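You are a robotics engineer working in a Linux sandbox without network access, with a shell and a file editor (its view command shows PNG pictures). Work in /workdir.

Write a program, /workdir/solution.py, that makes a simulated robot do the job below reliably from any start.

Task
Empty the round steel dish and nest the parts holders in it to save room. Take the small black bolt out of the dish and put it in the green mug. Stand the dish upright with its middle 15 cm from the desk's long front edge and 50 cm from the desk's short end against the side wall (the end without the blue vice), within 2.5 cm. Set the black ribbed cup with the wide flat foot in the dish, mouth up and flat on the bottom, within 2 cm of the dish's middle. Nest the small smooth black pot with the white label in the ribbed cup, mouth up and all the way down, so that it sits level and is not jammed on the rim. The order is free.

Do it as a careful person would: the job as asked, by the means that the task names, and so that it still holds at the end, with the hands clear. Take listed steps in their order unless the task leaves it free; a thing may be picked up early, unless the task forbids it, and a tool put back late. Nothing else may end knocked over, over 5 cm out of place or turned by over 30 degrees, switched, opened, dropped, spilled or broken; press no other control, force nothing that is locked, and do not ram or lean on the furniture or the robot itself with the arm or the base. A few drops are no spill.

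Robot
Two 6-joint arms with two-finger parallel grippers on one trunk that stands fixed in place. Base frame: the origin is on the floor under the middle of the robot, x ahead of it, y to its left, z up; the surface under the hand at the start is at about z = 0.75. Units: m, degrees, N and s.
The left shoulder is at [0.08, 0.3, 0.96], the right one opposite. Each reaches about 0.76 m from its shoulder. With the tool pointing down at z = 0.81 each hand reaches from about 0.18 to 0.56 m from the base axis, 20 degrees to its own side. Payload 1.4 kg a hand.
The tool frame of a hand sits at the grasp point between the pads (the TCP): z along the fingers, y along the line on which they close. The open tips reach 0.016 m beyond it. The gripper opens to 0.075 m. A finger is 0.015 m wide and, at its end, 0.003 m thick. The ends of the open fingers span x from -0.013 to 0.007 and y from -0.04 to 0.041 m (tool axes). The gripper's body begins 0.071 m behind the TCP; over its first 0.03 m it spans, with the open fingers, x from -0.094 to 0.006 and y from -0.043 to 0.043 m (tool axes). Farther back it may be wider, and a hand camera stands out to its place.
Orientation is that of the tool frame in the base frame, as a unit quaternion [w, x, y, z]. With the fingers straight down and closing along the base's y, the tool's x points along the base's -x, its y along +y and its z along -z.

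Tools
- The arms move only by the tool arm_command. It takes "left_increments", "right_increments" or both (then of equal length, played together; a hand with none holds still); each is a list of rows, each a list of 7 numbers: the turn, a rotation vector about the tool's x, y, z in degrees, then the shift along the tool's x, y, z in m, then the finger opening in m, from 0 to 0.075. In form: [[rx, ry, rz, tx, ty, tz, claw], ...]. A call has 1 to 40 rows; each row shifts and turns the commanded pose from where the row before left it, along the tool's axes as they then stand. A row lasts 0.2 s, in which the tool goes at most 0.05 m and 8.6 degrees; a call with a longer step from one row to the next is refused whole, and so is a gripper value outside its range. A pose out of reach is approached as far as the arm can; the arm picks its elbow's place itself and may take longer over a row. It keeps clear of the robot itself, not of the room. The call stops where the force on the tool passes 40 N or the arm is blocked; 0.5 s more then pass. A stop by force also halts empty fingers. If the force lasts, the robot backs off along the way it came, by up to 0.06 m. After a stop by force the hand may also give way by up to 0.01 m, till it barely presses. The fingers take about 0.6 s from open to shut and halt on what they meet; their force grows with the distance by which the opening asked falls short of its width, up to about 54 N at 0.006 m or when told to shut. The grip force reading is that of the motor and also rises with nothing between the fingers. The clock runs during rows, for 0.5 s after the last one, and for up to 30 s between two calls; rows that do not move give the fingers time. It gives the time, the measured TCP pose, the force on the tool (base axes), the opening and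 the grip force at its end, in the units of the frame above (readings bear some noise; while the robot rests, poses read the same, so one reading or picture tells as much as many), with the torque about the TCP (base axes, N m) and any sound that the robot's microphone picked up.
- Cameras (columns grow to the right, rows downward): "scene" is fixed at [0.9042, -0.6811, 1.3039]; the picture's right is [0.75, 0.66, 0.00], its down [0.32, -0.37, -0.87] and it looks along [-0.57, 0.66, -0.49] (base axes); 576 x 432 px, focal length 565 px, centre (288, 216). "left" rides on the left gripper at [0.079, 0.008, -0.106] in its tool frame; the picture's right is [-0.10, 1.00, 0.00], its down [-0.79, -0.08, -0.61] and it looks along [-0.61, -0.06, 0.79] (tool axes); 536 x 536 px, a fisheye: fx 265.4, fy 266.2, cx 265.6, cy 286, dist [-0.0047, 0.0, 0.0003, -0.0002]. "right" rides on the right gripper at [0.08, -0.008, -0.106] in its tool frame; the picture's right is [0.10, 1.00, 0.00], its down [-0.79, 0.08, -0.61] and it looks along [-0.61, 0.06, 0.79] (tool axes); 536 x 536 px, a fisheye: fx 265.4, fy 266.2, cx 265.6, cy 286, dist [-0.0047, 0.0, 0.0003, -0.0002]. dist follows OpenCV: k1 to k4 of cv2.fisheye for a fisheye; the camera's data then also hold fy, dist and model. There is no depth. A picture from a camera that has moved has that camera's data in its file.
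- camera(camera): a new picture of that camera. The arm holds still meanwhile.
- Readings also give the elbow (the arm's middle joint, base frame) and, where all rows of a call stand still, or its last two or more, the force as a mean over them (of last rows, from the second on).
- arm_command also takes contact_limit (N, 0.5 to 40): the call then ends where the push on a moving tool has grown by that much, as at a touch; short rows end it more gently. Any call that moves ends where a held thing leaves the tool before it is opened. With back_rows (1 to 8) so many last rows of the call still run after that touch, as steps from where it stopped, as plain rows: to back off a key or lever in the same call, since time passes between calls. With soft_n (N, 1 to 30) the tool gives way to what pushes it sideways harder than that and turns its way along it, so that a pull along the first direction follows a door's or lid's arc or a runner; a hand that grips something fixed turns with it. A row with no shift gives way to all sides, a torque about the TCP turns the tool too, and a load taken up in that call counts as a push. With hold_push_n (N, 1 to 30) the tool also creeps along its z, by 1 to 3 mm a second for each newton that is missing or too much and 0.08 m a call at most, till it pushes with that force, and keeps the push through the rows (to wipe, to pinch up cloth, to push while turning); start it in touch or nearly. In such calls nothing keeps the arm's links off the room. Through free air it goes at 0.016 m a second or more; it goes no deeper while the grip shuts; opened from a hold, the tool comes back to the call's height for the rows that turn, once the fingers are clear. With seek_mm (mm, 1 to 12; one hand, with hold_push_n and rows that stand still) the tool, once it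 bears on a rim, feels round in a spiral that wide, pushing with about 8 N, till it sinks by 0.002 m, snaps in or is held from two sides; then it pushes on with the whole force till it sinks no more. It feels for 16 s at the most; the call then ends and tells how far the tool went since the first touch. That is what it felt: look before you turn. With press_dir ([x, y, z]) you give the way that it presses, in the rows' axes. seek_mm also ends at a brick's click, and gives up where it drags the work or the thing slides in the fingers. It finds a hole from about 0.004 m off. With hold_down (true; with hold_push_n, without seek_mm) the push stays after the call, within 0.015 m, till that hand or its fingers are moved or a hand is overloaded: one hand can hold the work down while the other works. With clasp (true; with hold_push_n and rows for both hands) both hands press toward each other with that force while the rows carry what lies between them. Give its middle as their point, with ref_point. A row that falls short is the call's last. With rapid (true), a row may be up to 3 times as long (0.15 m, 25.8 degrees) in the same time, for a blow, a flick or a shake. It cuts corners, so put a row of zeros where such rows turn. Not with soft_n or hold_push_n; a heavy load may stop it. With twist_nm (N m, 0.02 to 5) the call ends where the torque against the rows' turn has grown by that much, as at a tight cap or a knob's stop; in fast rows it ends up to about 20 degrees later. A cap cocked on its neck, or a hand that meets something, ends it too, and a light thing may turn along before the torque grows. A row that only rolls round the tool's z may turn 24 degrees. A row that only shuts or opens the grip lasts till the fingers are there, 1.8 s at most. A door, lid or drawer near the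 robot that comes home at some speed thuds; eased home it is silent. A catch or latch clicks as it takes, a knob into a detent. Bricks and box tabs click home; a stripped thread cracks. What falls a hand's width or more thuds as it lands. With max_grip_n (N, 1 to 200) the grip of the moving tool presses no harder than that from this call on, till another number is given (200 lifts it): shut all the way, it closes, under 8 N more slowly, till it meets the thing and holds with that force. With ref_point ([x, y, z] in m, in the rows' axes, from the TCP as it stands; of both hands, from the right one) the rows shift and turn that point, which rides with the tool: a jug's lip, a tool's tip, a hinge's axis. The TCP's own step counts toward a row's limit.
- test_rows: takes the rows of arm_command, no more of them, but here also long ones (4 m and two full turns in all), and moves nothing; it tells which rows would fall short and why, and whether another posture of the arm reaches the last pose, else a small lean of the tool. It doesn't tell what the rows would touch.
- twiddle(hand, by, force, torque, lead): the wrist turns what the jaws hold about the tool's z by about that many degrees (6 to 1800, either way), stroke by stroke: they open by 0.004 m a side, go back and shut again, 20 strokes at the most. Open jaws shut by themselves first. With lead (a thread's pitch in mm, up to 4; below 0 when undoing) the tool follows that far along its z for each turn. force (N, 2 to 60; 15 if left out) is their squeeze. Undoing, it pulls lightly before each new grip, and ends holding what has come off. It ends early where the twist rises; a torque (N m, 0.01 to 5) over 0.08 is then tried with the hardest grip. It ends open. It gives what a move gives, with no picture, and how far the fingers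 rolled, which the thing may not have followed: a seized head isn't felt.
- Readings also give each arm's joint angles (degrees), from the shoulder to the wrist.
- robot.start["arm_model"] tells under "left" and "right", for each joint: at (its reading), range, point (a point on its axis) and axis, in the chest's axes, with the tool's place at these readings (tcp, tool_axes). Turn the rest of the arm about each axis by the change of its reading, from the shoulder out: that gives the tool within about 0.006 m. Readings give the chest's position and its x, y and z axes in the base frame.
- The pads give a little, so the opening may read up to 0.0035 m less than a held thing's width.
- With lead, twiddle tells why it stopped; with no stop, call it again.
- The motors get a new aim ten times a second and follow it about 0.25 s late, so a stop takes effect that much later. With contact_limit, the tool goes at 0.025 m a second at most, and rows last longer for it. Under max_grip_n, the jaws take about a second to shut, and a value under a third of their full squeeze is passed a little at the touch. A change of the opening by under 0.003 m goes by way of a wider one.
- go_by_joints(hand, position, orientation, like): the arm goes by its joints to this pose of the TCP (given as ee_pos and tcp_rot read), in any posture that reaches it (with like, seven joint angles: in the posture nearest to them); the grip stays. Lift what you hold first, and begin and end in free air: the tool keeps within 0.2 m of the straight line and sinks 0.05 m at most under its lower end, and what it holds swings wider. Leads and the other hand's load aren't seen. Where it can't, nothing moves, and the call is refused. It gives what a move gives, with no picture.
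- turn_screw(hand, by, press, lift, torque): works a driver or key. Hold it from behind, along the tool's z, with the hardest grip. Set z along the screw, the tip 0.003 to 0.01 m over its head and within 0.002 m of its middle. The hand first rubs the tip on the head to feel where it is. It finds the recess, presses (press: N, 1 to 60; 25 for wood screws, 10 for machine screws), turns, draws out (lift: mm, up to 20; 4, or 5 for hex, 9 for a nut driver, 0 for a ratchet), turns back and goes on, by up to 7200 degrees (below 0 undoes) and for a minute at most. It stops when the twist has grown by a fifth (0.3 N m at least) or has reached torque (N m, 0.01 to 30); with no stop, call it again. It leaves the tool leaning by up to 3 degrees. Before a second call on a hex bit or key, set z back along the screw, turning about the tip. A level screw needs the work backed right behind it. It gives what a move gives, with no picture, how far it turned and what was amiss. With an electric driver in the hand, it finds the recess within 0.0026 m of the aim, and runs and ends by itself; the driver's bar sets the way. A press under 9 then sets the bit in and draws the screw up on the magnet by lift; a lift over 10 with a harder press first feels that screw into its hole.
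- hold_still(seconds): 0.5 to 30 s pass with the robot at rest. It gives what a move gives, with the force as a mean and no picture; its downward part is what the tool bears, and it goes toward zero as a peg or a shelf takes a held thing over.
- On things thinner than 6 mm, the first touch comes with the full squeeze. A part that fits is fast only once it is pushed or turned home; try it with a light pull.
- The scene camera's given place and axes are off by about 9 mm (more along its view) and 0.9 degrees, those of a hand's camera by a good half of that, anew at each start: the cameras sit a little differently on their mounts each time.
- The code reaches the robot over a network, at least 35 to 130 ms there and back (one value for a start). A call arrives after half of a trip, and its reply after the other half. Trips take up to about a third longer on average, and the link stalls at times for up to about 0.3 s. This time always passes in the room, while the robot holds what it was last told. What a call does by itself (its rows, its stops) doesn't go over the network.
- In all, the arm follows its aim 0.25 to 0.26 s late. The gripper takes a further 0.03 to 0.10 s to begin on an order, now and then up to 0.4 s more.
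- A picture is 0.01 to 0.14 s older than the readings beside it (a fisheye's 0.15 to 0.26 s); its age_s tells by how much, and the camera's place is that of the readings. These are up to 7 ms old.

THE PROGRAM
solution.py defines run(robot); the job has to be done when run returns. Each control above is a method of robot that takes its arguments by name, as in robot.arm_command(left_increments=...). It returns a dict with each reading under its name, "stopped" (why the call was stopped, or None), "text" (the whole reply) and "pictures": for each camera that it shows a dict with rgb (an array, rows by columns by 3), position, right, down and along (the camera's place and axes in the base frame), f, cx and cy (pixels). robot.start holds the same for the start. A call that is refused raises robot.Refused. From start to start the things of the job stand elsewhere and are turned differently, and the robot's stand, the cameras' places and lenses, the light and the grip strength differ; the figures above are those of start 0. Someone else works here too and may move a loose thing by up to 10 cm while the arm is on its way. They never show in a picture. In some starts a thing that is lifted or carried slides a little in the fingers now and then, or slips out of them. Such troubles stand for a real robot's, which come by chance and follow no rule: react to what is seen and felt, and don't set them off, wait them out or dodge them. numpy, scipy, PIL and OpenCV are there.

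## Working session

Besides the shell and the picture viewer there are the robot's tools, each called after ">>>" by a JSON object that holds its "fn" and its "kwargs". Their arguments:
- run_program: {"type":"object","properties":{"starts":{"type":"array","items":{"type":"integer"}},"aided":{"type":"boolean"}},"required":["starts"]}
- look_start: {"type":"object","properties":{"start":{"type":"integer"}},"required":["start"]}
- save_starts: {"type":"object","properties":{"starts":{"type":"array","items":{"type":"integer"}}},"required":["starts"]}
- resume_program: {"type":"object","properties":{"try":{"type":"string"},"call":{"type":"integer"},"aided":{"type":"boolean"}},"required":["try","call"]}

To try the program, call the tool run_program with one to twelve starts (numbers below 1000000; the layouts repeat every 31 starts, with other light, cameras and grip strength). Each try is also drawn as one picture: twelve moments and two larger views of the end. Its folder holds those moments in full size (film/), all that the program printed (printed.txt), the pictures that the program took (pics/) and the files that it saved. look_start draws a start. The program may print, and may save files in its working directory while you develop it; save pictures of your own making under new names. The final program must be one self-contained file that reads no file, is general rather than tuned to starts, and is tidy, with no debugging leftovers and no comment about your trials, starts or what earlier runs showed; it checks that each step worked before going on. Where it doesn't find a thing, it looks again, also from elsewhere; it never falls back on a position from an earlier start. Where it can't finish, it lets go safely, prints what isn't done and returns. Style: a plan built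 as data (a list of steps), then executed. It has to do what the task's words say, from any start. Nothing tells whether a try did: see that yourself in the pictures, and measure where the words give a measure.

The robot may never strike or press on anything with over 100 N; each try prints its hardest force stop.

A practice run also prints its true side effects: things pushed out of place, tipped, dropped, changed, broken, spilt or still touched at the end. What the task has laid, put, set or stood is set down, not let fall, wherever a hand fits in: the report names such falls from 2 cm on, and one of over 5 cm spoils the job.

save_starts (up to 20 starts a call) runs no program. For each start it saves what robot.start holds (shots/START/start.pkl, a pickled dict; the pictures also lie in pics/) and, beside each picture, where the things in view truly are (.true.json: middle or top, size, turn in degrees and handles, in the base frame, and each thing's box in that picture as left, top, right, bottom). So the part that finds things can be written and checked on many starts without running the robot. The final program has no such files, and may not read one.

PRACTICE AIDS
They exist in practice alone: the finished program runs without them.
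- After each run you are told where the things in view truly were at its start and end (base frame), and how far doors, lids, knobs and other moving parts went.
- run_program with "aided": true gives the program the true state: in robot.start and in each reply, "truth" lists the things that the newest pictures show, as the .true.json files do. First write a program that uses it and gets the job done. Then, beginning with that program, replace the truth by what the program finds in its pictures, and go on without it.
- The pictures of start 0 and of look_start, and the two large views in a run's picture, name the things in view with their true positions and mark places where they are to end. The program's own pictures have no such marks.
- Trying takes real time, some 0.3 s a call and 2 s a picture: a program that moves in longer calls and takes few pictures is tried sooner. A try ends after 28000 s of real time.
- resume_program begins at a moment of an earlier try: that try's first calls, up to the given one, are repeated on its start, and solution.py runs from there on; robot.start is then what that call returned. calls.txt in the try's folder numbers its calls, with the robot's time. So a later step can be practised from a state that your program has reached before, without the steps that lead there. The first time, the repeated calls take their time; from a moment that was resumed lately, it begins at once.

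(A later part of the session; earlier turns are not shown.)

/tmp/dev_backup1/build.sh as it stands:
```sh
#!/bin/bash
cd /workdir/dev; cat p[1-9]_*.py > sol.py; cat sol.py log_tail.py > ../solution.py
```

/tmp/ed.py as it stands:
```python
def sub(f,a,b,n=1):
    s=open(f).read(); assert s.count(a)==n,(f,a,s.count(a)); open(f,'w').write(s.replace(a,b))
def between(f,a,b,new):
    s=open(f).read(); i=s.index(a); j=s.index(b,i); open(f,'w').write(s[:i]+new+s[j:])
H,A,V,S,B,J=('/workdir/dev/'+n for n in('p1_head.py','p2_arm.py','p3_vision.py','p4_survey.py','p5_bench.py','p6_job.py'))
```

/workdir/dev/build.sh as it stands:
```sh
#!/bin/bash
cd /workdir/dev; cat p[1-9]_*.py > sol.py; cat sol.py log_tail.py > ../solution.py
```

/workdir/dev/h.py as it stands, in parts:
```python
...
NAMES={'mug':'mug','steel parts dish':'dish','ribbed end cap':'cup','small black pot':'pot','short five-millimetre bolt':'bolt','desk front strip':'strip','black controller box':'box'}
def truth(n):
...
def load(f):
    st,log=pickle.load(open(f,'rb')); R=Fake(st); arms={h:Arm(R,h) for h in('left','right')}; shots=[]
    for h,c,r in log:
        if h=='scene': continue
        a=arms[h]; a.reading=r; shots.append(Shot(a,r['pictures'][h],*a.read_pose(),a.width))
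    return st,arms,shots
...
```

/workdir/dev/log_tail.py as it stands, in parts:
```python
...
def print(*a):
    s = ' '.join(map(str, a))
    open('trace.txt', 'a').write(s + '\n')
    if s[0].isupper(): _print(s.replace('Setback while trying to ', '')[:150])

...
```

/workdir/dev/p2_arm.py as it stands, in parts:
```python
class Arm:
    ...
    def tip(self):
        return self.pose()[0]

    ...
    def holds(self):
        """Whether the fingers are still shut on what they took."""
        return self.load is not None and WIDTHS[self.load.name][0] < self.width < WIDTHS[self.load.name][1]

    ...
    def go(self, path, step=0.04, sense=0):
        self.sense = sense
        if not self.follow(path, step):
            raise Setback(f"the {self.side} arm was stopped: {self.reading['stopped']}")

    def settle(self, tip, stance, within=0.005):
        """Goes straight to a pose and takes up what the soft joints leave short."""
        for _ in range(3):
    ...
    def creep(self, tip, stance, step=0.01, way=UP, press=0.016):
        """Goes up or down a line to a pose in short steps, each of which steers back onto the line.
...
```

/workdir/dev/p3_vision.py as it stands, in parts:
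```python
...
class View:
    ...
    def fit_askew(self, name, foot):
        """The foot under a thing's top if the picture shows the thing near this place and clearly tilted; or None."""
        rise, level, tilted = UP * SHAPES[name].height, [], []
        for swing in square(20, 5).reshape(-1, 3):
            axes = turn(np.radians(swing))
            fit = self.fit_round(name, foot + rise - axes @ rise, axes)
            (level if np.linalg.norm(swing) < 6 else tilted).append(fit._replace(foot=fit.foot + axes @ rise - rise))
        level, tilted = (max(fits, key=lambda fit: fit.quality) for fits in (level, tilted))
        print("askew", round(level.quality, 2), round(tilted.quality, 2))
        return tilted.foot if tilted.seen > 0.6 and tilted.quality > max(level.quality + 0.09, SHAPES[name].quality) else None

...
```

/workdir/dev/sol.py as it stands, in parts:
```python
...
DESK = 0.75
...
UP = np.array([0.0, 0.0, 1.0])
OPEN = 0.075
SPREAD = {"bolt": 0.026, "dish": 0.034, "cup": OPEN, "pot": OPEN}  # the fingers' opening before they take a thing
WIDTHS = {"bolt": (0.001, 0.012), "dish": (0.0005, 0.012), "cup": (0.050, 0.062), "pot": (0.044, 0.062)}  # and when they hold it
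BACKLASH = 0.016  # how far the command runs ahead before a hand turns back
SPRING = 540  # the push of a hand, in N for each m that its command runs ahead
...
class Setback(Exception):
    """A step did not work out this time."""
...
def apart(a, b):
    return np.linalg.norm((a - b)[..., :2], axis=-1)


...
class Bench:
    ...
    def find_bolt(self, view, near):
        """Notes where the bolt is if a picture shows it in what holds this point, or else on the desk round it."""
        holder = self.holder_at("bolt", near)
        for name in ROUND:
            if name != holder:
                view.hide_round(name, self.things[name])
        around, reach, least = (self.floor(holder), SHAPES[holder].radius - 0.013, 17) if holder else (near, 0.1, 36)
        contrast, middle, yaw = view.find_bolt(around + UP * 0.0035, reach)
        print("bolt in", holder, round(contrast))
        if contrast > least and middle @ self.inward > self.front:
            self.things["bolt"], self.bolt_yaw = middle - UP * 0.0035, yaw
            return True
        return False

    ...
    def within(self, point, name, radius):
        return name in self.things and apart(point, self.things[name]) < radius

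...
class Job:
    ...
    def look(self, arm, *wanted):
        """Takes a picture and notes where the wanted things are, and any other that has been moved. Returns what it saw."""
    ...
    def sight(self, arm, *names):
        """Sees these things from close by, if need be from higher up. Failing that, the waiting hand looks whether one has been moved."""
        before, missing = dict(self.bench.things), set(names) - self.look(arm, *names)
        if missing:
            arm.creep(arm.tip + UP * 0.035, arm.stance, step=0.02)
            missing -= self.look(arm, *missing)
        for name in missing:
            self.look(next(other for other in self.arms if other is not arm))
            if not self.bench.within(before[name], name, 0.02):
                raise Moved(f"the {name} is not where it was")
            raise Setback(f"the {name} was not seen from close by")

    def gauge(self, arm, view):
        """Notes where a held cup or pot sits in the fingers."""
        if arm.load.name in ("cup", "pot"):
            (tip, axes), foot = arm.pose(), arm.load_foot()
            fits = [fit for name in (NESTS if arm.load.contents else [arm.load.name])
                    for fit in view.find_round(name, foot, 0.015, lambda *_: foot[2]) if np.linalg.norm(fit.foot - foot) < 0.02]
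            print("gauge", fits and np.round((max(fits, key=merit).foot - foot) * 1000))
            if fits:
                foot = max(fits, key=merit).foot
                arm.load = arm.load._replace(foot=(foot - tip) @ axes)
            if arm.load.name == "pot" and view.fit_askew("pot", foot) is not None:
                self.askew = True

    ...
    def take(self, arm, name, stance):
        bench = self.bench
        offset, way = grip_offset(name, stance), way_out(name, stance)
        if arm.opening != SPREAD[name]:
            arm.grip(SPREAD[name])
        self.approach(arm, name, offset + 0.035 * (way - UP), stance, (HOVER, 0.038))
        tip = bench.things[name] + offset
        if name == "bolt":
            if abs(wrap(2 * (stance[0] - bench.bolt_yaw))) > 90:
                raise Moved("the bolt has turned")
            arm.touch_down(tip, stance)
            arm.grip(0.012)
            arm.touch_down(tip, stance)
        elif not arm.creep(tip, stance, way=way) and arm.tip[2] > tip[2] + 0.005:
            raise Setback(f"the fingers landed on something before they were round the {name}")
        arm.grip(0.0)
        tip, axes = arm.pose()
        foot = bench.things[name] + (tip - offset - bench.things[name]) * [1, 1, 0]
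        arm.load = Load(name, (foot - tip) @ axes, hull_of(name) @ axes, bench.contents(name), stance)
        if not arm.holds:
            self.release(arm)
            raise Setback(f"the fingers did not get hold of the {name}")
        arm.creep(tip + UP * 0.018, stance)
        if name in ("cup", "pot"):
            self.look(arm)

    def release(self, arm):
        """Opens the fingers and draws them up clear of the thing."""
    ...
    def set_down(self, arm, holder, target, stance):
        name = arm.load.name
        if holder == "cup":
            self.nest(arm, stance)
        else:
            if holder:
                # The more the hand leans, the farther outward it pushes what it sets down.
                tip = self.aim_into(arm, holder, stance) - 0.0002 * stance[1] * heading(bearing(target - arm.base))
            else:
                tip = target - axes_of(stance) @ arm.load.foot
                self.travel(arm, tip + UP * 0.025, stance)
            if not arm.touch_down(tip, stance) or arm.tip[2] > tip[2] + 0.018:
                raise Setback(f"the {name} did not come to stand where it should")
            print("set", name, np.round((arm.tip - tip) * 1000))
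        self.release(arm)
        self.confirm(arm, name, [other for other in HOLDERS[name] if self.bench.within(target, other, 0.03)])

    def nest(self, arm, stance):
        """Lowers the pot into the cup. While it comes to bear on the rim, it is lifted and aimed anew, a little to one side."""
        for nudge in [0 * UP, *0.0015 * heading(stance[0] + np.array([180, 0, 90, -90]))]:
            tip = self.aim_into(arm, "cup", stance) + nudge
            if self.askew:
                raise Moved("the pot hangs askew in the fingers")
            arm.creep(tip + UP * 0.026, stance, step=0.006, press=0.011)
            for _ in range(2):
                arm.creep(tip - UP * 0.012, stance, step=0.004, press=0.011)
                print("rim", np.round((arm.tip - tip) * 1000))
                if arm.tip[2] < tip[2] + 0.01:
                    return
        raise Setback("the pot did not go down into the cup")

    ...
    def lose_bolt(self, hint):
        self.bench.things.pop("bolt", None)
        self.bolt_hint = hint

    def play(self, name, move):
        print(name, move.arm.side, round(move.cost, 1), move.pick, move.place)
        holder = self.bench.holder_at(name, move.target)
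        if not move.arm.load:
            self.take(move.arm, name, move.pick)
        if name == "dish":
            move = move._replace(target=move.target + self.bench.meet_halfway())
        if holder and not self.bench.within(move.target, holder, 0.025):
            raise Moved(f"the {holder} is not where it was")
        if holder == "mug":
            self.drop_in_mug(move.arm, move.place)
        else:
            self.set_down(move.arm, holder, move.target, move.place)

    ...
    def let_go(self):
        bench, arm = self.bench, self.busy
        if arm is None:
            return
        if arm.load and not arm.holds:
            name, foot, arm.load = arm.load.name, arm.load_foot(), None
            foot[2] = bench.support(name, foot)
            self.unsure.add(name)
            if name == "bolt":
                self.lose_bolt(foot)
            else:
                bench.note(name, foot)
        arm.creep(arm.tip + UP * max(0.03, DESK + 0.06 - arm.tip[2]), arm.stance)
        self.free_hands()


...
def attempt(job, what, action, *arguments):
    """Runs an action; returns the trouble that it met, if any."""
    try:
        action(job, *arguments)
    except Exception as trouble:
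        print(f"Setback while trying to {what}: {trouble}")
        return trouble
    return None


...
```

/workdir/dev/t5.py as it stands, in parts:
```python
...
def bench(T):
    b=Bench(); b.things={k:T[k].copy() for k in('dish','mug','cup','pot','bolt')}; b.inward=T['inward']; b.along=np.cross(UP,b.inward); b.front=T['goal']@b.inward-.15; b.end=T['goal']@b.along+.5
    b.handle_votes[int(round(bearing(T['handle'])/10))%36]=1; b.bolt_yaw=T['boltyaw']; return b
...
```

>>> {"fn": "run_program", "kwargs": {"starts": [43,44,45,46,47,48,49,50,52,53,54,55], "aided": true}}

```text
start 43: the program ran to its end; ended at 262 s after 239 calls; force stops 0; side effects: none; picture: runs/021_start43/film.png
truly, at the start (base frame, m): short five-millimetre bolt middle [0.51, -0.091, 0.767], turned -90.0 degrees; mug middle [0.542, -0.41, 0.797], turned -129.0 degrees; steel parts dish middle [0.51, -0.08, 0.771], turned -90.0 degrees; desk front strip top [0.495, -0.55, 0.75], turned -90.0 degrees; ribbed end cap middle [0.5, 0.225, 0.762], turned 6.0 degrees; small black pot middle [0.451, 0.322, 0.767], turned -148.0 degrees; cross screwdriver middle [0.665, -0.5, 0.765], turned -82.0 degrees; vented controller lid middle [0.709, -0.072, 0.784], turned -61.0 degrees; black controller box middle [0.716, -0.069, 0.766], turned -69.0 degrees; yellow bolt middle [0.665, -0.64, 0.768], turned -78.0 degrees; yellow nut middle [0.665, -0.64, 0.764], turned -78.0 degrees
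truly, at the end (base frame, m): mug middle [0.542, -0.41, 0.797], turned -129.0 degrees; steel parts dish middle [0.525, 0.096, 0.771], turned -74.0 degrees; desk front strip top [0.495, -0.55, 0.75], turned -90.0 degrees; ribbed end cap middle [0.524, 0.097, 0.776], turned -3.0 degrees; small black pot middle [0.524, 0.097, 0.788], turned -178.0 degrees
truly, parts that move: controller power button slides from 0 (shut) to 2 (open) mm: -0 at the start, -0 to -0 on the way, -0 at the end
All done.

start 44: the program ran to its end; ended at 245 s after 237 calls; force stops 0; side effects: none; picture: runs/021_start44/film.png
truly, at the start (base frame, m): short five-millimetre bolt middle [0.51, -0.091, 0.767], turned -90.0 degrees; mug middle [0.457, -0.239, 0.797], turned -78.0 degrees; steel parts dish middle [0.51, -0.08, 0.771], turned -90.0 degrees; desk front strip top [0.495, -0.55, 0.75], turned -90.0 degrees; ribbed end cap middle [0.557, 0.397, 0.762], turned 68.0 degrees; small black pot middle [0.449, 0.271, 0.767], turned -156.0 degrees; cross screwdriver middle [0.665, -0.5, 0.765], turned -82.0 degrees; vented controller lid middle [0.709, -0.072, 0.784], turned -61.0 degrees; black controller box middle [0.716, -0.069, 0.766], turned -69.0 degrees
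truly, at the end (base frame, m): mug middle [0.457, -0.239, 0.797], turned -78.0 degrees; steel parts dish middle [0.521, 0.099, 0.771], turned -72.0 degrees; desk front strip top [0.495, -0.55, 0.75], turned -90.0 degrees; ribbed end cap middle [0.519, 0.099, 0.776], turned 38.0 degrees; small black pot middle [0.519, 0.099, 0.79], turned -176.0 degrees
truly, parts that move: controller power button slides from 0 (shut) to 2 (open) mm: -0 at the start, -0 to -0 on the way, -0 at the end
All done.

start 45: the program ran to its end; ended at 257 s after 245 calls; force stops 0; side effects: none; picture: runs/021_start45/film.png
truly, at the start (base frame, m): short five-millimetre bolt middle [0.51, -0.091, 0.767], turned -90.0 degrees; mug middle [0.502, -0.409, 0.797], turned -62.0 degrees; steel parts dish middle [0.51, -0.08, 0.771], turned -90.0 degrees; desk front strip top [0.495, -0.55, 0.75], turned -90.0 degrees; ribbed end cap middle [0.498, 0.394, 0.762], turned 46.0 degrees; small black pot middle [0.397, 0.266, 0.767], turned 0.0 degrees; cross screwdriver middle [0.665, -0.5, 0.765], turned -82.0 degrees; vented controller lid middle [0.709, -0.072, 0.784], turned -61.0 degrees; black controller box middle [0.716, -0.069, 0.766], turned -69.0 degrees; yellow bolt middle [0.665, -0.64, 0.768], turned -78.0 degrees; yellow nut middle [0.665, -0.64, 0.764], turned -78.0 degrees
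truly, at the end (base frame, m): mug middle [0.502, -0.409, 0.797], turned -62.0 degrees; steel parts dish middle [0.519, 0.099, 0.771], turned -74.0 degrees; desk front strip top [0.495, -0.55, 0.75], turned -90.0 degrees; ribbed end cap middle [0.518, 0.097, 0.776], turned 29.0 degrees; small black pot middle [0.519, 0.097, 0.786], turned -20.0 degrees
truly, parts that move: controller power button slides from 0 (shut) to 2 (open) mm: -0 at the start, -0 to -0 on the way, -0 at the end
set the ribbed cup in the dish: the cup is not where it was
All done.

start 46: the program ran to its end; ended at 301 s after 288 calls; force stops 0; side effects: none; picture: runs/021_start46/film.png
truly, at the start (base frame, m): short five-millimetre bolt middle [0.56, -0.141, 0.767], turned -90.0 degrees; mug middle [0.486, -0.286, 0.797], turned -177.0 degrees; steel parts dish middle [0.56, -0.13, 0.771], turned -90.0 degrees; desk front strip top [0.545, -0.6, 0.75], turned -90.0 degrees; ribbed end cap middle [0.57, 0.341, 0.762], turned 116.0 degrees; small black pot middle [0.554, 0.191, 0.767], turned -61.0 degrees; vented controller lid middle [0.759, -0.122, 0.784], turned -61.0 degrees; cross screwdriver middle [0.715, -0.55, 0.765], turned -82.0 degrees; black controller box middle [0.766, -0.119, 0.766], turned -69.0 degrees
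truly, at the end (base frame, m): mug middle [0.486, -0.286, 0.797], turned -177.0 degrees; steel parts dish middle [0.574, 0.054, 0.771], turned -78.0 degrees; desk front strip top [0.545, -0.6, 0.75], turned -90.0 degrees; ribbed end cap middle [0.58, 0.045, 0.776], turned 84.0 degrees; small black pot middle [0.58, 0.045, 0.785], turned -71.0 degrees
truly, parts that move: controller power button slides from 0 (shut) to 2 (open) mm: -0 at the start, -0 to -0 on the way, -0 at the end
All done.

start 47: the program ran to its end; ended at 249 s after 240 calls; force stops 0; side effects: none; picture: runs/021_start47/film.png
truly, at the start (base frame, m): short five-millimetre bolt middle [0.51, -0.091, 0.767], turned -90.0 degrees; mug middle [0.523, -0.277, 0.797], turned 33.0 degrees; steel parts dish middle [0.51, -0.08, 0.771], turned -90.0 degrees; desk front strip top [0.495, -0.55, 0.75], turned -90.0 degrees; ribbed end cap middle [0.586, 0.383, 0.762], turned 5.0 degrees; small black pot middle [0.546, 0.27, 0.767], turned 146.0 degrees; cross screwdriver middle [0.665, -0.5, 0.765], turned -82.0 degrees; vented controller lid middle [0.709, -0.072, 0.784], turned -61.0 degrees; black controller box middle [0.716, -0.069, 0.766], turned -69.0 degrees; yellow bolt middle [0.665, -0.64, 0.768], turned -78.0 degrees; yellow nut middle [0.665, -0.64, 0.764], turned -78.0 degrees
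truly, at the end (base frame, m): mug middle [0.523, -0.277, 0.797], turned 33.0 degrees; steel parts dish middle [0.518, 0.1, 0.771], turned -68.0 degrees; desk front strip top [0.495, -0.55, 0.75], turned -90.0 degrees; ribbed end cap middle [0.517, 0.101, 0.776], turned -26.0 degrees; small black pot middle [0.517, 0.101, 0.787], turned 125.0 degrees
truly, parts that move: controller power button slides from 0 (shut) to 2 (open) mm: -0 at the start, -0 to -0 on the way, -0 at the end
All done.

start 48: the program ran to its end; ended at 254 s after 247 calls; force stops 0; side effects: none; picture: runs/021_start48/film.png
truly, at the start (base frame, m): short five-millimetre bolt middle [0.46, -0.041, 0.767], turned -90.0 degrees; mug middle [0.438, -0.275, 0.797], turned -68.0 degrees; steel parts dish middle [0.46, -0.03, 0.771], turned -90.0 degrees; desk front strip top [0.445, -0.5, 0.75], turned -90.0 degrees; ribbed end cap middle [0.554, 0.367, 0.762], turned 69.0 degrees; small black pot middle [0.421, 0.398, 0.767], turned 94.0 degrees; medium eight-millimetre bolt middle [0.608, 0.273, 0.755], turned -80.0 degrees; cross screwdriver middle [0.615, -0.45, 0.765], turned -82.0 degrees; long eight-millimetre bolt middle [0.601, 0.563, 0.755], turned -100.0 degrees; yellow bolt middle [0.615, -0.59, 0.768], turned -78.0 degrees; yellow nut middle [0.615, -0.59, 0.764], turned -78.0 degrees; short eight-millimetre bolt middle [0.666, 0.549, 0.755], turned -60.0 degrees; vented controller lid middle [0.659, -0.022, 0.784], turned -61.0 degrees; black controller box cord middle [0.767, 0.228, 0.764]; long six-millimetre bolt middle [0.745, 0.163, 0.754], turned 110.0 degrees; black controller box middle [0.666, -0.019, 0.766], turned -69.0 degrees
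truly, at the end (base frame, m): mug middle [0.438, -0.275, 0.797], turned -67.0 degrees; steel parts dish middle [0.471, 0.147, 0.771], turned -64.0 degrees; desk front strip top [0.445, -0.5, 0.75], turned -90.0 degrees; ribbed end cap middle [0.466, 0.149, 0.776], turned 40.0 degrees; small black pot middle [0.466, 0.149, 0.788], turned 44.0 degrees; medium eight-millimetre bolt middle [0.608, 0.273, 0.755], turned -80.0 degrees; cross screwdriver middle [0.615, -0.45, 0.765], turned -82.0 degrees
truly, parts that move: controller power button slides from 0 (shut) to 2 (open) mm: -0 at the start, -0 to -0 on the way, -0 at the end
nest the pot in the cup: the pot is not where it was
All done.

start 49: the program ran to its end; ended at 252 s after 238 calls; force stops 0; side effects: none; picture: runs/021_start49/film.png
truly, at the start (base frame, m): short five-millimetre bolt middle [0.56, -0.091, 0.767], turned -90.0 degrees; mug middle [0.508, -0.38, 0.797], turned 177.0 degrees; steel parts dish middle [0.56, -0.08, 0.771], turned -90.0 degrees; desk front strip top [0.545, -0.55, 0.75], turned -90.0 degrees; ribbed end cap middle [0.565, 0.335, 0.762], turned 57.0 degrees; small black pot middle [0.45, 0.335, 0.767], turned 17.0 degrees; medium eight-millimetre bolt middle [0.708, 0.223, 0.755], turned -80.0 degrees; cross screwdriver middle [0.715, -0.5, 0.765], turned -82.0 degrees; long eight-millimetre bolt middle [0.701, 0.513, 0.755], turned -100.0 degrees; short eight-millimetre bolt middle [0.766, 0.499, 0.755], turned -60.0 degrees; vented controller lid middle [0.759, -0.072, 0.784], turned -61.0 degrees; black controller box middle [0.766, -0.069, 0.766], turned -69.0 degrees
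truly, at the end (base frame, m): mug middle [0.508, -0.38, 0.797], turned 177.0 degrees; steel parts dish middle [0.577, 0.098, 0.771], turned -75.0 degrees; desk front strip top [0.545, -0.55, 0.75], turned -90.0 degrees; ribbed end cap middle [0.578, 0.096, 0.776], turned 12.0 degrees; small black pot middle [0.578, 0.096, 0.785], turned -14.0 degrees
truly, parts that move: controller power button slides from 0 (shut) to 2 (open) mm: -0 at the start, -0 to -0 on the way, -0 at the end
All done.

start 50: the program ran to its end; ended at 276 s after 245 calls; force stops 0; side effects: none; picture: runs/021_start50/film.png
truly, at the start (base frame, m): short five-millimetre bolt middle [0.51, -0.091, 0.767], turned -90.0 degrees; mug middle [0.518, -0.294, 0.797], turned 177.0 degrees; steel parts dish middle [0.51, -0.08, 0.771], turned -90.0 degrees; desk front strip top [0.495, -0.55, 0.75], turned -90.0 degrees; ribbed end cap middle [0.521, 0.356, 0.762], turned -169.0 degrees; small black pot middle [0.41, 0.325, 0.767], turned 56.0 degrees; medium eight-millimetre bolt middle [0.658, 0.223, 0.755], turned -80.0 degrees; cross screwdriver middle [0.665, -0.5, 0.765], turned -82.0 degrees; long eight-millimetre bolt middle [0.651, 0.513, 0.755], turned -100.0 degrees; short eight-millimetre bolt middle [0.716, 0.499, 0.755], turned -60.0 degrees; vented controller lid middle [0.709, -0.072, 0.784], turned -61.0 degrees; black controller box middle [0.716, -0.069, 0.766], turned -69.0 degrees; yellow bolt middle [0.665, -0.64, 0.768], turned -78.0 degrees
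truly, at the end (base frame, m): mug middle [0.518, -0.294, 0.797], turned 177.0 degrees; steel parts dish middle [0.522, 0.099, 0.771], turned -73.0 degrees; desk front strip top [0.495, -0.55, 0.75], turned -90.0 degrees; ribbed end cap middle [0.522, 0.098, 0.776], turned 156.0 degrees; small black pot middle [0.522, 0.098, 0.786], turned 26.0 degrees
truly, parts that move: controller power button slides from 0 (shut) to 2 (open) mm: -0 at the start, -0 to -0 on the way, -0 at the end
set the ribbed cup in the dish: the cup is not where it was
All done.

start 52: the program ran to its end; ended at 269 s after 243 calls; force stops 0; side effects: none; picture: runs/021_start52/film.png
truly, at the start (base frame, m): short five-millimetre bolt middle [0.51, -0.141, 0.767], turned -90.0 degrees; mug middle [0.486, -0.264, 0.797], turned -6.0 degrees; steel parts dish middle [0.51, -0.13, 0.771], turned -90.0 degrees; desk front strip top [0.495, -0.6, 0.75], turned -90.0 degrees; ribbed end cap middle [0.6, 0.338, 0.762], turned -79.0 degrees; small black pot middle [0.418, 0.191, 0.767], turned -68.0 degrees; medium eight-millimetre bolt middle [0.658, 0.173, 0.755], turned -80.0 degrees; long eight-millimetre bolt middle [0.651, 0.463, 0.755], turned -100.0 degrees; vented controller lid middle [0.709, -0.122, 0.784], turned -61.0 degrees; short eight-millimetre bolt middle [0.716, 0.449, 0.755], turned -60.0 degrees; cross screwdriver middle [0.665, -0.55, 0.765], turned -82.0 degrees; black controller box middle [0.716, -0.119, 0.766], turned -69.0 degrees; chalk stub middle [0.769, 0.488, 0.755], turned -66.0 degrees
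truly, at the end (base frame, m): mug middle [0.486, -0.264, 0.797], turned -6.0 degrees; steel parts dish middle [0.518, 0.054, 0.771], turned -68.0 degrees; desk front strip top [0.495, -0.6, 0.75], turned -90.0 degrees; ribbed end cap middle [0.517, 0.057, 0.776], turned -106.0 degrees; small black pot middle [0.517, 0.057, 0.786], turned -80.0 degrees
truly, parts that move: controller power button slides from 0 (shut) to 2 (open) mm: -0 at the start, -0 to -0 on the way, -0 at the end
All done.

start 53: the program ran to its end; ended at 306 s after 278 calls; force stops 0; side effects: none; picture: runs/021_start53/film.png
truly, at the start (base frame, m): short five-millimetre bolt middle [0.46, -0.141, 0.767], turned -90.0 degrees; mug middle [0.489, -0.408, 0.797], turned -134.0 degrees; steel parts dish middle [0.46, -0.13, 0.771], turned -90.0 degrees; desk front strip top [0.445, -0.6, 0.75], turned -90.0 degrees; ribbed end cap middle [0.52, 0.344, 0.762], turned 79.0 degrees; small black pot middle [0.398, 0.28, 0.767], turned 78.0 degrees; medium eight-millimetre bolt middle [0.608, 0.173, 0.755], turned -80.0 degrees; long eight-millimetre bolt middle [0.601, 0.463, 0.755], turned -100.0 degrees; short eight-millimetre bolt middle [0.666, 0.449, 0.755], turned -60.0 degrees; vented controller lid middle [0.659, -0.122, 0.784], turned -61.0 degrees; controller power button middle [0.628, -0.09, 0.768], slid to -0.0 (shut 0.0, open 0.002); cross screwdriver middle [0.615, -0.55, 0.765], turned -82.0 degrees; black controller box middle [0.666, -0.119, 0.766], turned -69.0 degrees; chalk stub middle [0.719, 0.488, 0.755], turned -66.0 degrees; chalk stick middle [0.751, 0.478, 0.755], turned -80.0 degrees; black controller box cord middle [0.767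, 0.128, 0.764]
truly, at the end (base frame, m): mug middle [0.489, -0.408, 0.797], turned -134.0 degrees; steel parts dish middle [0.474, 0.058, 0.771], turned -68.0 degrees; desk front strip top [0.445, -0.6, 0.75], turned -90.0 degrees; ribbed end cap middle [0.472, 0.057, 0.776], turned 40.0 degrees; small black pot middle [0.472, 0.057, 0.789], turned 48.0 degrees; long eight-millimetre bolt middle [0.601, 0.463, 0.755], turned -100.0 degrees; medium eight-millimetre bolt middle [0.608, 0.173, 0.755], turned -80.0 degrees
truly, parts that move: controller power button slides from 0 (shut) to 2 (open) mm: -0 at the start, -0 to -0 on the way, -0 at the end
stand the dish on its spot: the right arm was stopped: stopped in row 7 (right hand): the held thing left the tool; the commanded pose is now the meas
All done.

start 54: the program ran to its end; ended at 268 s after 247 calls; force stops 0; side effects: none; picture: runs/021_start54/film.png
truly, at the start (base frame, m): short five-millimetre bolt middle [0.51, -0.141, 0.767], turned -90.0 degrees; mug middle [0.504, -0.457, 0.797], turned -168.0 degrees; steel parts dish middle [0.51, -0.13, 0.771], turned -90.0 degrees; desk front strip top [0.495, -0.6, 0.75], turned -90.0 degrees; ribbed end cap middle [0.569, 0.266, 0.762], turned -114.0 degrees; small black pot middle [0.466, 0.309, 0.767], turned -52.0 degrees; medium eight-millimetre bolt middle [0.658, 0.173, 0.755], turned -80.0 degrees; long eight-millimetre bolt middle [0.651, 0.463, 0.755], turned -100.0 degrees; short eight-millimetre bolt middle [0.716, 0.449, 0.755], turned -60.0 degrees; vented controller lid middle [0.709, -0.122, 0.784], turned -61.0 degrees; cross screwdriver middle [0.665, -0.55, 0.765], turned -82.0 degrees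; black controller box middle [0.716, -0.119, 0.766], turned -69.0 degrees; chalk stub middle [0.769, 0.488, 0.755], turned -66.0 degrees
truly, at the end (base frame, m): mug middle [0.504, -0.457, 0.797], turned -169.0 degrees; steel parts dish middle [0.524, 0.057, 0.771], turned -68.0 degrees; desk front strip top [0.495, -0.6, 0.75], turned -90.0 degrees; ribbed end cap middle [0.524, 0.056, 0.776], turned -142.0 degrees; small black pot middle [0.524, 0.056, 0.789], turned -83.0 degrees
truly, parts that move: controller power button slides from 0 (shut) to 2 (open) mm: -0 at the start, -0 to -0 on the way, -0 at the end
set the ribbed cup in the dish: the cup is not where it was
All done.

start 55: the program ran to its end; ended at 252 s after 241 calls; force stops 0; side effects: none; picture: runs/021_start55/film.png
truly, at the start (base frame, m): short five-millimetre bolt middle [0.56, -0.091, 0.767], turned -90.0 degrees; mug middle [0.478, -0.281, 0.797], turned 111.0 degrees; steel parts dish middle [0.56, -0.08, 0.771], turned -90.0 degrees; desk front strip top [0.545, -0.55, 0.75], turned -90.0 degrees; ribbed end cap middle [0.603, 0.321, 0.762], turned -143.0 degrees; small black pot middle [0.501, 0.35, 0.767], turned 141.0 degrees; cross screwdriver middle [0.715, -0.5, 0.765], turned -82.0 degrees; vented controller lid middle [0.759, -0.072, 0.784], turned -61.0 degrees; black controller box middle [0.766, -0.069, 0.766], turned -69.0 degrees
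truly, at the end (base frame, m): mug middle [0.478, -0.282, 0.797], turned 110.0 degrees; steel parts dish middle [0.576, 0.095, 0.771], turned -73.0 degrees; desk front strip top [0.545, -0.55, 0.75], turned -90.0 degrees; ribbed end cap middle [0.577, 0.096, 0.776], turned -171.0 degrees; small black pot middle [0.577, 0.096, 0.785], turned 112.0 degrees
truly, parts that move: controller power button slides from 0 (shut) to 2 (open) mm: -0 at the start, -0 to -0 on the way, -0 at the end
All done.
```

```bash
cd /workdir && python3 dev/ev.py runs/021_*; grep -l "other arm" runs/021_*/calls.txt 2>/dev/null; python3 - <<'EOF'
import pickle,glob,re,collections
c=collections.Counter()
for f in sorted(glob.glob('runs/021*/calls.pkl')):
    for i,(name,k,r) in enumerate(pickle.load(open(f,'rb'))):
        if name!='arm_command': continue
        for line in r['text'].split('\n'):
            if 'out of reach' in line:
                why=re.search(r'\(row \d+: ([^;]*); (.*)\)',line)
                c[(why.group(1)[:30],'/'.join(r['where'].split('/')[-3:]))]+=1
for k,v in c.most_common(12): print(v,k)
EOF
grep -h "bolt in" runs/021_*/trace.txt | tr '\n' ';'
```

```text
021_start43 dish [5, -4] spot [0, -3] cup 1 pot 0 z7 t1 bolt 19 z760 | 
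021_start44 dish [1, -1] spot [-2, 4] cup 2 pot 0 z9 t0 bolt 20 z760 | 
021_start45 dish [-1, -1] spot [0, 0] cup 2 pot 1 z5 t1 bolt 15 z760 | 18:cup [16, -87, 0] t0
021_start46 dish [4, 4] spot [-3, 4] cup 11 pot 0 z4 t0 bolt 20 z760 | 
021_start47 dish [-2, 0] spot [0, 6] cup 1 pot 0 z6 t1 bolt 18 z760 | 
021_start48 dish [1, -3] spot [-2, -2] cup 5 pot 0 z7 t1 bolt 21 z760 | 23:pot [-34, 77, 0] t0
021_start49 dish [7, -2] spot [0, -4] cup 2 pot 0 z4 t0 bolt 19 z760 | 
021_start50 dish [2, -1] spot [-4, -5] cup 1 pot 0 z5 t1 bolt 12 z760 | 18:cup [44, -43, 0] t0
021_start52 dish [-2, 4] spot [1, -4] cup 3 pot 0 z5 t1 bolt 20 z760 | 
021_start53 dish [4, 8] spot [1, 11] cup 2 pot 0 z8 t1 bolt 14 z760 | 16:dish [11, 41, 0] t0
021_start54 dish [4, 7] spot [-2, 6] cup 1 pot 0 z8 t1 bolt 9 z760 | 18:cup [27, 63, 0] t0
021_start55 dish [6, -5] spot [0, -5] cup 1 pot 0 z4 t0 bolt 6 z760 | 
38 ('joint 4 at its end (1 is at th', 'attempt/let_go/creep')
1 ('joint 4 at its end (1 is at th', 'park/visit/travel')
bolt in dish 52;bolt in dish 31;bolt in dish 27;bolt in mug 47;bolt in dish 66;bolt in dish 43;bolt in dish 35;bolt in mug 42;bolt in dish 58;bolt in dish 31;bolt in dish 25;bolt in mug 47;bolt in dish 65;bolt in dish 82;bolt in dish 69;bolt in mug 48;bolt in dish 58;bolt in dish 34;bolt in dish 39;bolt in mug 53;bolt in dish 44;bolt in dish 34;bolt in dish 25;bolt in mug 49;bolt in dish 60;bolt in dish 43;bolt in dish 43;bolt in mug 39;bolt in dish 53;bolt in dish 27;bolt in dish 20;bolt in mug 48;bolt in dish 59;bolt in dish 56;bolt in dish 37;bolt in mug 50;bolt in dish 27;bolt in dish 18;bolt in dish 25;bolt in mug 46;bolt in dish 52;bolt in dish 25;bolt in dish 21;bolt in mug 36;bolt in dish 61;bolt in dish 37;bolt in dish 36;bolt in mug 48;
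```

```bash
cd /workdir && grep -H "Setback" runs/01[2-9]*/trace.txt runs/02*/trace.txt | sed 's/Setback while trying to //; s/runs\///; s/\/trace.txt//' | cut -c1-140 | grep -v "not where it was" | head -50; cat runs/021_start46/trace.txt | tail -22
```

```text
019_start27:put the bolt in the mug: the fingers did not get hold of the bolt
019_start37:nest the pot in the cup: the pot did not go down into the cup
019_start41:nest the pot in the cup: the cup was not seen from close by
019_start41:recover: the left arm was stopped: stopped in row 1 (left hand): the arm was blocked (forearm on something outside); the command
020_start35:survey the desk: the cup was not seen
020_start35:see where the bolt is: the bolt was not seen
020_start35:stand the dish on its spot: the right arm was stopped: stopped in row 1 (right hand): the held thing left the tool; the commande
020_start39:stand the dish on its spot: the fingers landed on something before they were round the dish
020_start41:survey the desk: the desk's end at the wall was not seen
020_start42:stand the dish on its spot: the fingers landed on something before they were round the dish
021_start53:stand the dish on its spot: the right arm was stopped: stopped in row 7 (right hand): the held thing left the tool; the commande
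bolt in dish 82
bolt in dish 69
bolt in mug 48
dish right 0.4 [ 60.  20. -22.] [ 80.  20. -22.]
set dish [-1.  2.  9.]
cup left 0.8 [ 0. 30.  0.] [-30.  30.   0.]
gauge [ 2. -0. -0.]
gauge [-0. -0. -0.]
set cup [ 2. -1.  2.]
dish left 0.3 [-60.  20.  22.] [-60.  20.  22.]
set dish [ 5. -3.  3.]
pot left 0.9 [-20.  35.   0.] [-30.  35.   0.]
askew 0.84 0.55
askew 0.85 0.53
gauge [0. 0. 1.]
askew 0.74 0.55
gauge [-1.  1.  1.]
askew 0.71 0.63
rim [ 6. -4. 18.]
rim [ 4. -2.  1.]
askew 0.63 0.51
All done.
```

```bash
cd /workdir && cat > dev/t31.py <<'EOF'
# believed dish place vs spot, and truth, per look after the dish was set
from h import *
for run in sys.argv[1:]:
    n=int(run.split('start')[1]); G=truth(n); st,log=pickle.load(open(run+'/log.pkl','rb')); out=[]; on=False
    for i,(h,c,r) in enumerate(log):
        T={NAMES.get(t['name']):np.array(t['centre']) for t in r.get('truth',[])}
        if 'dish' in T and apart(T['dish'],G['goal'])<0.04 and 'dish' in r['things'] and 'dish' != (r['load'] or [0])[0]:
            out.append((i,h[0],np.round((r['things']['dish']-r['spot'])[:2]*1000).astype(int).tolist(),np.round((T['dish']-G['goal'])[:2]*1000).astype(int).tolist()))
    if len(sys.argv)==2:
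        for o in out: print(o)
    else: print(run[5:],'max believed',max(np.hypot(*o[2]) for o in out).round(),'max true',max(np.hypot(*o[3]) for o in out).round())
EOF
python3 dev/t31.py runs/021_start46; python3 dev/t31.py runs/02[01]_* | awk '{printf "%s %s/%s; ",$1,$4,$7}'
```

```text
Traceback (most recent call last):
  File "/workdir/dev/t31.py", line 6, in <module>
    T={NAMES.get(t['name']):np.array(t['centre']) for t in r.get('truth',[])}
                                     ~^^^^^^^^^^
KeyError: 'centre'
Traceback (most recent call last):
  File "/workdir/dev/t31.py", line 6, in <module>
    T={NAMES.get(t['name']):np.array(t['centre']) for t in r.get('truth',[])}
                                     ~^^^^^^^^^^
KeyError: 'centre'
```

```bash
cd /workdir && sed -i "s/for t in r.get('truth',\[\])}/for t in r.get('truth',[]) if 'centre' in t}/" dev/t31.py && python3 dev/t31.py runs/021_start46; python3 dev/t31.py runs/02[01]_* | awk '{printf "%s %s/%s; ",$1,$4,$7}'
```

```text
(16, 'r', [0, 1], [3, -10])
(17, 'l', [-2, -1], [3, -10])
(18, 'l', [-2, -1], [3, -10])
(19, 'l', [-2, -1], [3, -10])
(20, 'l', [-2, -1], [3, -10])
(21, 'l', [8, -19], [3, -10])
(22, 'l', [11, -17], [3, -10])
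(23, 'l', [7, -19], [3, -10])
(24, 'l', [5, -3], [4, 4])
(25, 'l', [7, -6], [4, 4])
(26, 'l', [7, -6], [4, 4])
(27, 'l', [7, -6], [4, 4])
(28, 'l', [7, -6], [4, 4])
(29, 'l', [7, -6], [4, 4])
(30, 'l', [10, -2], [4, 4])
(31, 'r', [10, -2], [4, 4])
020_start35 17.0/22.0; 020_start37 6.0/3.0; 020_start38 10.0/4.0; 020_start39 3.0/6.0; 020_start40 6.0/2.0; 020_start41 6.0/10.0; 020_start42 1.0/1.0; 020_start51 4.0/1.0; 021_start43 9.0/6.0; 021_start44 7.0/1.0; 021_start45 3.0/1.0; 021_start46 21.0/10.0; 021_start47 3.0/2.0; 021_start48 8.0/3.0; 021_start49 10.0/7.0; 021_start50 7.0/2.0; 021_start52 6.0/5.0; 021_start53 8.0/9.0; 021_start54 9.0/8.0; 021_start55 9.0/8.0; 
```

```bash
cd /workdir && python3 - <<'EOF'
import pickle,glob,collections
import numpy as np
W=collections.defaultdict(list); E=[]
for f in sorted(glob.glob('runs/01[789]*/calls.pkl')+glob.glob('runs/02*/calls.pkl')):
    w=collections.defaultdict(list)
    for i,(name,k,r) in enumerate(pickle.load(open(f,'rb'))):
        if name!='arm_command' or not r['side']: continue
        x=r[r['side']+'_width']*1000
        if r['load']: w[r['load'][0]].append(x)
        elif k[r['side']+'_increments'][-1][6]==0 and 'drop_in_mug' in r['where'] and 'creep' in r['where']: E.append(x)
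        if r['stopped'] and 'left the tool' in r['stopped']: print(f,i,'slip width',x,r['load'] and r['load'][0])
    for n,v in w.items(): W[n].append((round(min(v),1),round(max(v),1),f[5:-10]))
for n,v in W.items(): print(n,'lowest',sorted(v)[:6],'highest',sorted(v,key=lambda t:-t[1])[:3])
print('empty',np.percentile(E,[0,50,95,100]))
EOF
```

```text
runs/017_start4/calls.pkl 120 slip width 0.0 dish
runs/020_start35/calls.pkl 181 slip width 0.0 dish
runs/021_start53/calls.pkl 109 slip width 0.0 dish
bolt lowest [(3.1, 3.6, '019_start28'), (3.2, 3.3, '021_start47'), (3.2, 3.5, '018_start15'), (3.2, 3.5, '020_start51'), (3.3, 3.3, '019_start27'), (3.3, 3.4, '018_start18')] highest [(8.0, 8.0, '019_start37'), (8.0, 8.0, '019_start41'), (7.8, 7.8, '020_start39')]
dish lowest [(0.0, 3.0, '021_start53'), (0.0, 3.4, '017_start4'), (0.0, 4.5, '020_start35'), (2.3, 2.5, '019_start24'), (2.3, 2.5, '021_start55'), (2.4, 2.4, '018_start22')] highest [(4.3, 9.2, '018_start15'), (5.1, 5.1, '021_start44'), (5.0, 5.0, '017_start12')]
cup lowest [(57.1, 57.1, '020_start40'), (57.2, 57.4, '020_start41'), (57.2, 57.5, '018_start19'), (57.3, 57.3, '020_start51'), (57.3, 58.6, '017_start14'), (57.4, 58.5, '021_start55')] highest [(58.2, 59.2, '021_start50'), (58.8, 58.8, '021_start46'), (57.3, 58.6, '017_start14')]
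pot lowest [(53.8, 53.8, '017_start14'), (53.8, 53.8, '019_start33'), (53.9, 53.9, '020_start51'), (53.9, 54.5, '018_start15'), (53.9, 54.5, '019_start37'), (54.0, 54.0, '018_start22')] highest [(55.1, 55.5, '019_start31'), (55.4, 55.4, '020_start41'), (55.4, 55.4, '021_start46')]
empty [0.  0.  0.2 0.4]
```

```bash
cd /workdir && python3 - <<'EOF'
exec(open('/tmp/ed.py').read())
# holding
sub(A,'return self.load is not None and WIDTHS[self.load.name][0] < self.width < WIDTHS[self.load.name][1]','return self.load is not None and self.width > WIDTHS[self.load.name][0]')
sub(A,'''            raise Setback(f"the {self.side} arm was stopped: {self.reading['stopped']}")
''','''            raise Setback(f"the {self.side} arm was stopped: {self.reading['stopped']}")
        if self.load and not self.holds:
            raise Setback(f"the {self.load.name} has slipped out of the fingers")
''')
sub(H,'''SPREAD = {"bolt": 0.026, "dish": 0.034, "cup": OPEN, "pot": OPEN}  # the fingers' opening before they take a thing
WIDTHS = {"bolt": (0.001, 0.012), "dish": (0.0005, 0.012), "cup": (0.050, 0.062), "pot": (0.044, 0.062)}  # and when they hold it
''','''# The fingers' opening before they take a thing, and its range once they have a good hold of it.
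SPREAD = {"bolt": 0.026, "dish": 0.034, "cup": OPEN, "pot": OPEN}
WIDTHS = {"bolt": (0.001, 0.012), "dish": (0.001, 0.012), "cup": (0.050, 0.062), "pot": (0.044, 0.062)}
''')
sub(J,'''        if not arm.holds:
            self.release(arm)''','''        if not arm.holds or arm.width > WIDTHS[name][1]:
            self.release(arm)''')
# bolt
sub(B,'''        print("bolt in", holder, round(contrast))
''','''        if self.within(middle, "bolt", 0.008):
            least *= 0.6
''')
sub(J,'''        for name in missing:
            self.look(next''','''        if "bolt" in missing:
            self.lose_bolt(self.bench.things["bolt"])
            raise Setback("the bolt was not seen from close by")
        for name in missing:
            self.look(next''')
sub(J,'''        arm.creep(arm.tip + UP * max(0.03, DESK + 0.06 - arm.tip[2]), arm.stance)
''','''        if arm.tip[2] < DESK + 0.16:
            arm.creep(arm.tip + UP * max(0.03, DESK + 0.06 - arm.tip[2]), arm.stance)
''')
# debugging prints
sub(V,'''        print("askew", round(level.quality, 2), round(tilted.quality, 2))
''','')
sub(J,'''            print("gauge", fits and np.round((max(fits, key=merit).foot - foot) * 1000))
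''','')
sub(J,'''            print("set", name, np.round((arm.tip - tip) * 1000))
''','')
sub(J,'''                print("rim", np.round((arm.tip - tip) * 1000))
''','')
sub(J,'''        print(name, move.arm.side, round(move.cost, 1), move.pick, move.place)
''','')
EOF
bash dev/build.sh; awk 'length>125{print FILENAME":"FNR": "$0}' dev/p[1-6]_*.py | cut -c5-
```

```text
p2_arm.py:20:         self.links = [apart(point[1], point[0]), *np.linalg.norm([point[3] - point[1], point[4] - point[3], wrist - point[4]], axis=1)]
p3_vision.py:55:     return np.vstack([circle(0.8 * SHAPES[name].radius), *(circle(ring.radius + 0.001, ring.z) for ring in SHAPES[name].rings)])
p3_vision.py:82:         self.mask[5:-5, 5:-5] = (np.hypot(u - shot.picture["cx"], v - shot.picture["cy"]) < 1.06 * shot.picture["f"])[5:-5, 5:-5]
p3_vision.py:122:         """The points of a thing's circles that should show: offsets, pixels, outward normals, and circles with layers and signs."""
p3_vision.py:152:             shift, strength = edges_near(self.layers, uv - normal * BLEED * (kinds[:, 1:2] == SHADE), normal, *kinds.T[1:], reach)
p3_vision.py:154:             jacobian = np.stack([((self.project(foot + points + 1e-4 * e) - uv) * normal).sum(1) / 1e-4 for e in np.eye(3)], 1)
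p3_vision.py:174:         return tilted.foot if tilted.seen > 0.6 and tilted.quality > max(level.quality + 0.09, SHAPES[name].quality) else None
p3_vision.py:182:         height, errors = SHAPES[name].height, (-0.012, -0.006, 0, 0.006, 0.012) if self.close_to(name) else (-0.006, 0, 0.006)
p3_vision.py:199:             if fit.quality > 0.6 * shape.quality and fit.seen > 0.4 and all(apart(fit.foot, other.foot) > 0.004 for other in fits):
p3_vision.py:261:     return steps[best] + 0.25 * np.clip((before - after) / np.minimum(before - 2 * peak + after, -1e-6), -2, 2), np.maximum(peak, 0)
p4_survey.py:13:         _, labels = cv2.connectedComponents((patch < np.sqrt(np.prod(np.percentile(patch, [5, 55]) + 10)) - 10).astype(np.uint8))
p4_survey.py:114:             estimates.append((places[fall.argmax()] + 0.004, np.linalg.norm(points[fall.argmax()].mean(0) - view.place) ** -4))
p5_bench.py:2: HOLDERS = {"mug": (), "dish": (), "cup": ("dish",), "pot": ("cup", "dish"), "bolt": ("mug", "dish"), **dict.fromkeys(NESTS, ("dish",))}
p5_bench.py:36:             return consensus([(foot, np.linalg.norm(foot - views[i].place) ** -4) for i, foot in sightings[name]], f"the {name}")
p5_bench.py:49:         sightings = {name: [(i, views[i].place + views[i].axes @ rough[i].axes.T @ (foot - rough[i].place)) for i, foot in found]
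p5_bench.py:84:             slope, share = (0.35, 0.45) if all(self.within(fit.foot, name, 0.03) for name in parts) else (0.5, 0.65 if fit.name in black else 0.55)
p5_bench.py:85:             if view.place[2] - fit.foot[2] - SHAPES[fit.name].height < slope * apart(view.place, fit.foot) or fit.seen < share:
p5_bench.py:169:         places = (self.spot + (depths[:, None, None] - FROM_FRONT) * self.inward + stretch[:, None] * self.along).reshape(-1, 3)
p5_bench.py:172:             free &= np.minimum(apart(places, self.spot), apart(places, self.things["dish"])) > radius + SHAPES["dish"].radius + 0.03
p5_bench.py:188:         cost[easy] = np.where(gap > 0.004, 3 * strain[easy] ** 2 + 4 * np.clip(1 - gap / 0.025, 0, 1) ** 2 + (clutter < 0), np.inf)
p5_bench.py:284:         before, after = wrap(picks[:, :1, 0] - bearing(bench.things[name] - arm.base)), wrap(YAWS - bearing(target - arm.base))
p6_job.py:82:         """Sees these things from close by, if need be from higher up. Failing that, the waiting hand looks whether one has been moved."""
p6_job.py:101:                     for fit in view.find_round(name, foot, 0.015, lambda *_: foot[2]) if np.linalg.norm(fit.foot - foot) < 0.02]
p6_job.py:180:         """Lowers the pot into the cup. While it comes to bear on the rim, it is lifted and aimed anew, a little to one side."""
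p6_job.py:256:         """Looks into the dish, into the mug and over the desk, beginning with two looks where the bolt is likeliest to be."""
p6_job.py:260:         places = [bench.floor("dish"), bench.floor("mug"), *(place for place in desk if not (left_in_mug or bench.holder_at("bolt", place)))]
p6_job.py:381:         step = next((step for step in PLAN if step.key not in done and done.issuperset(step.needs) and tries[step] < TRIES), None)
```

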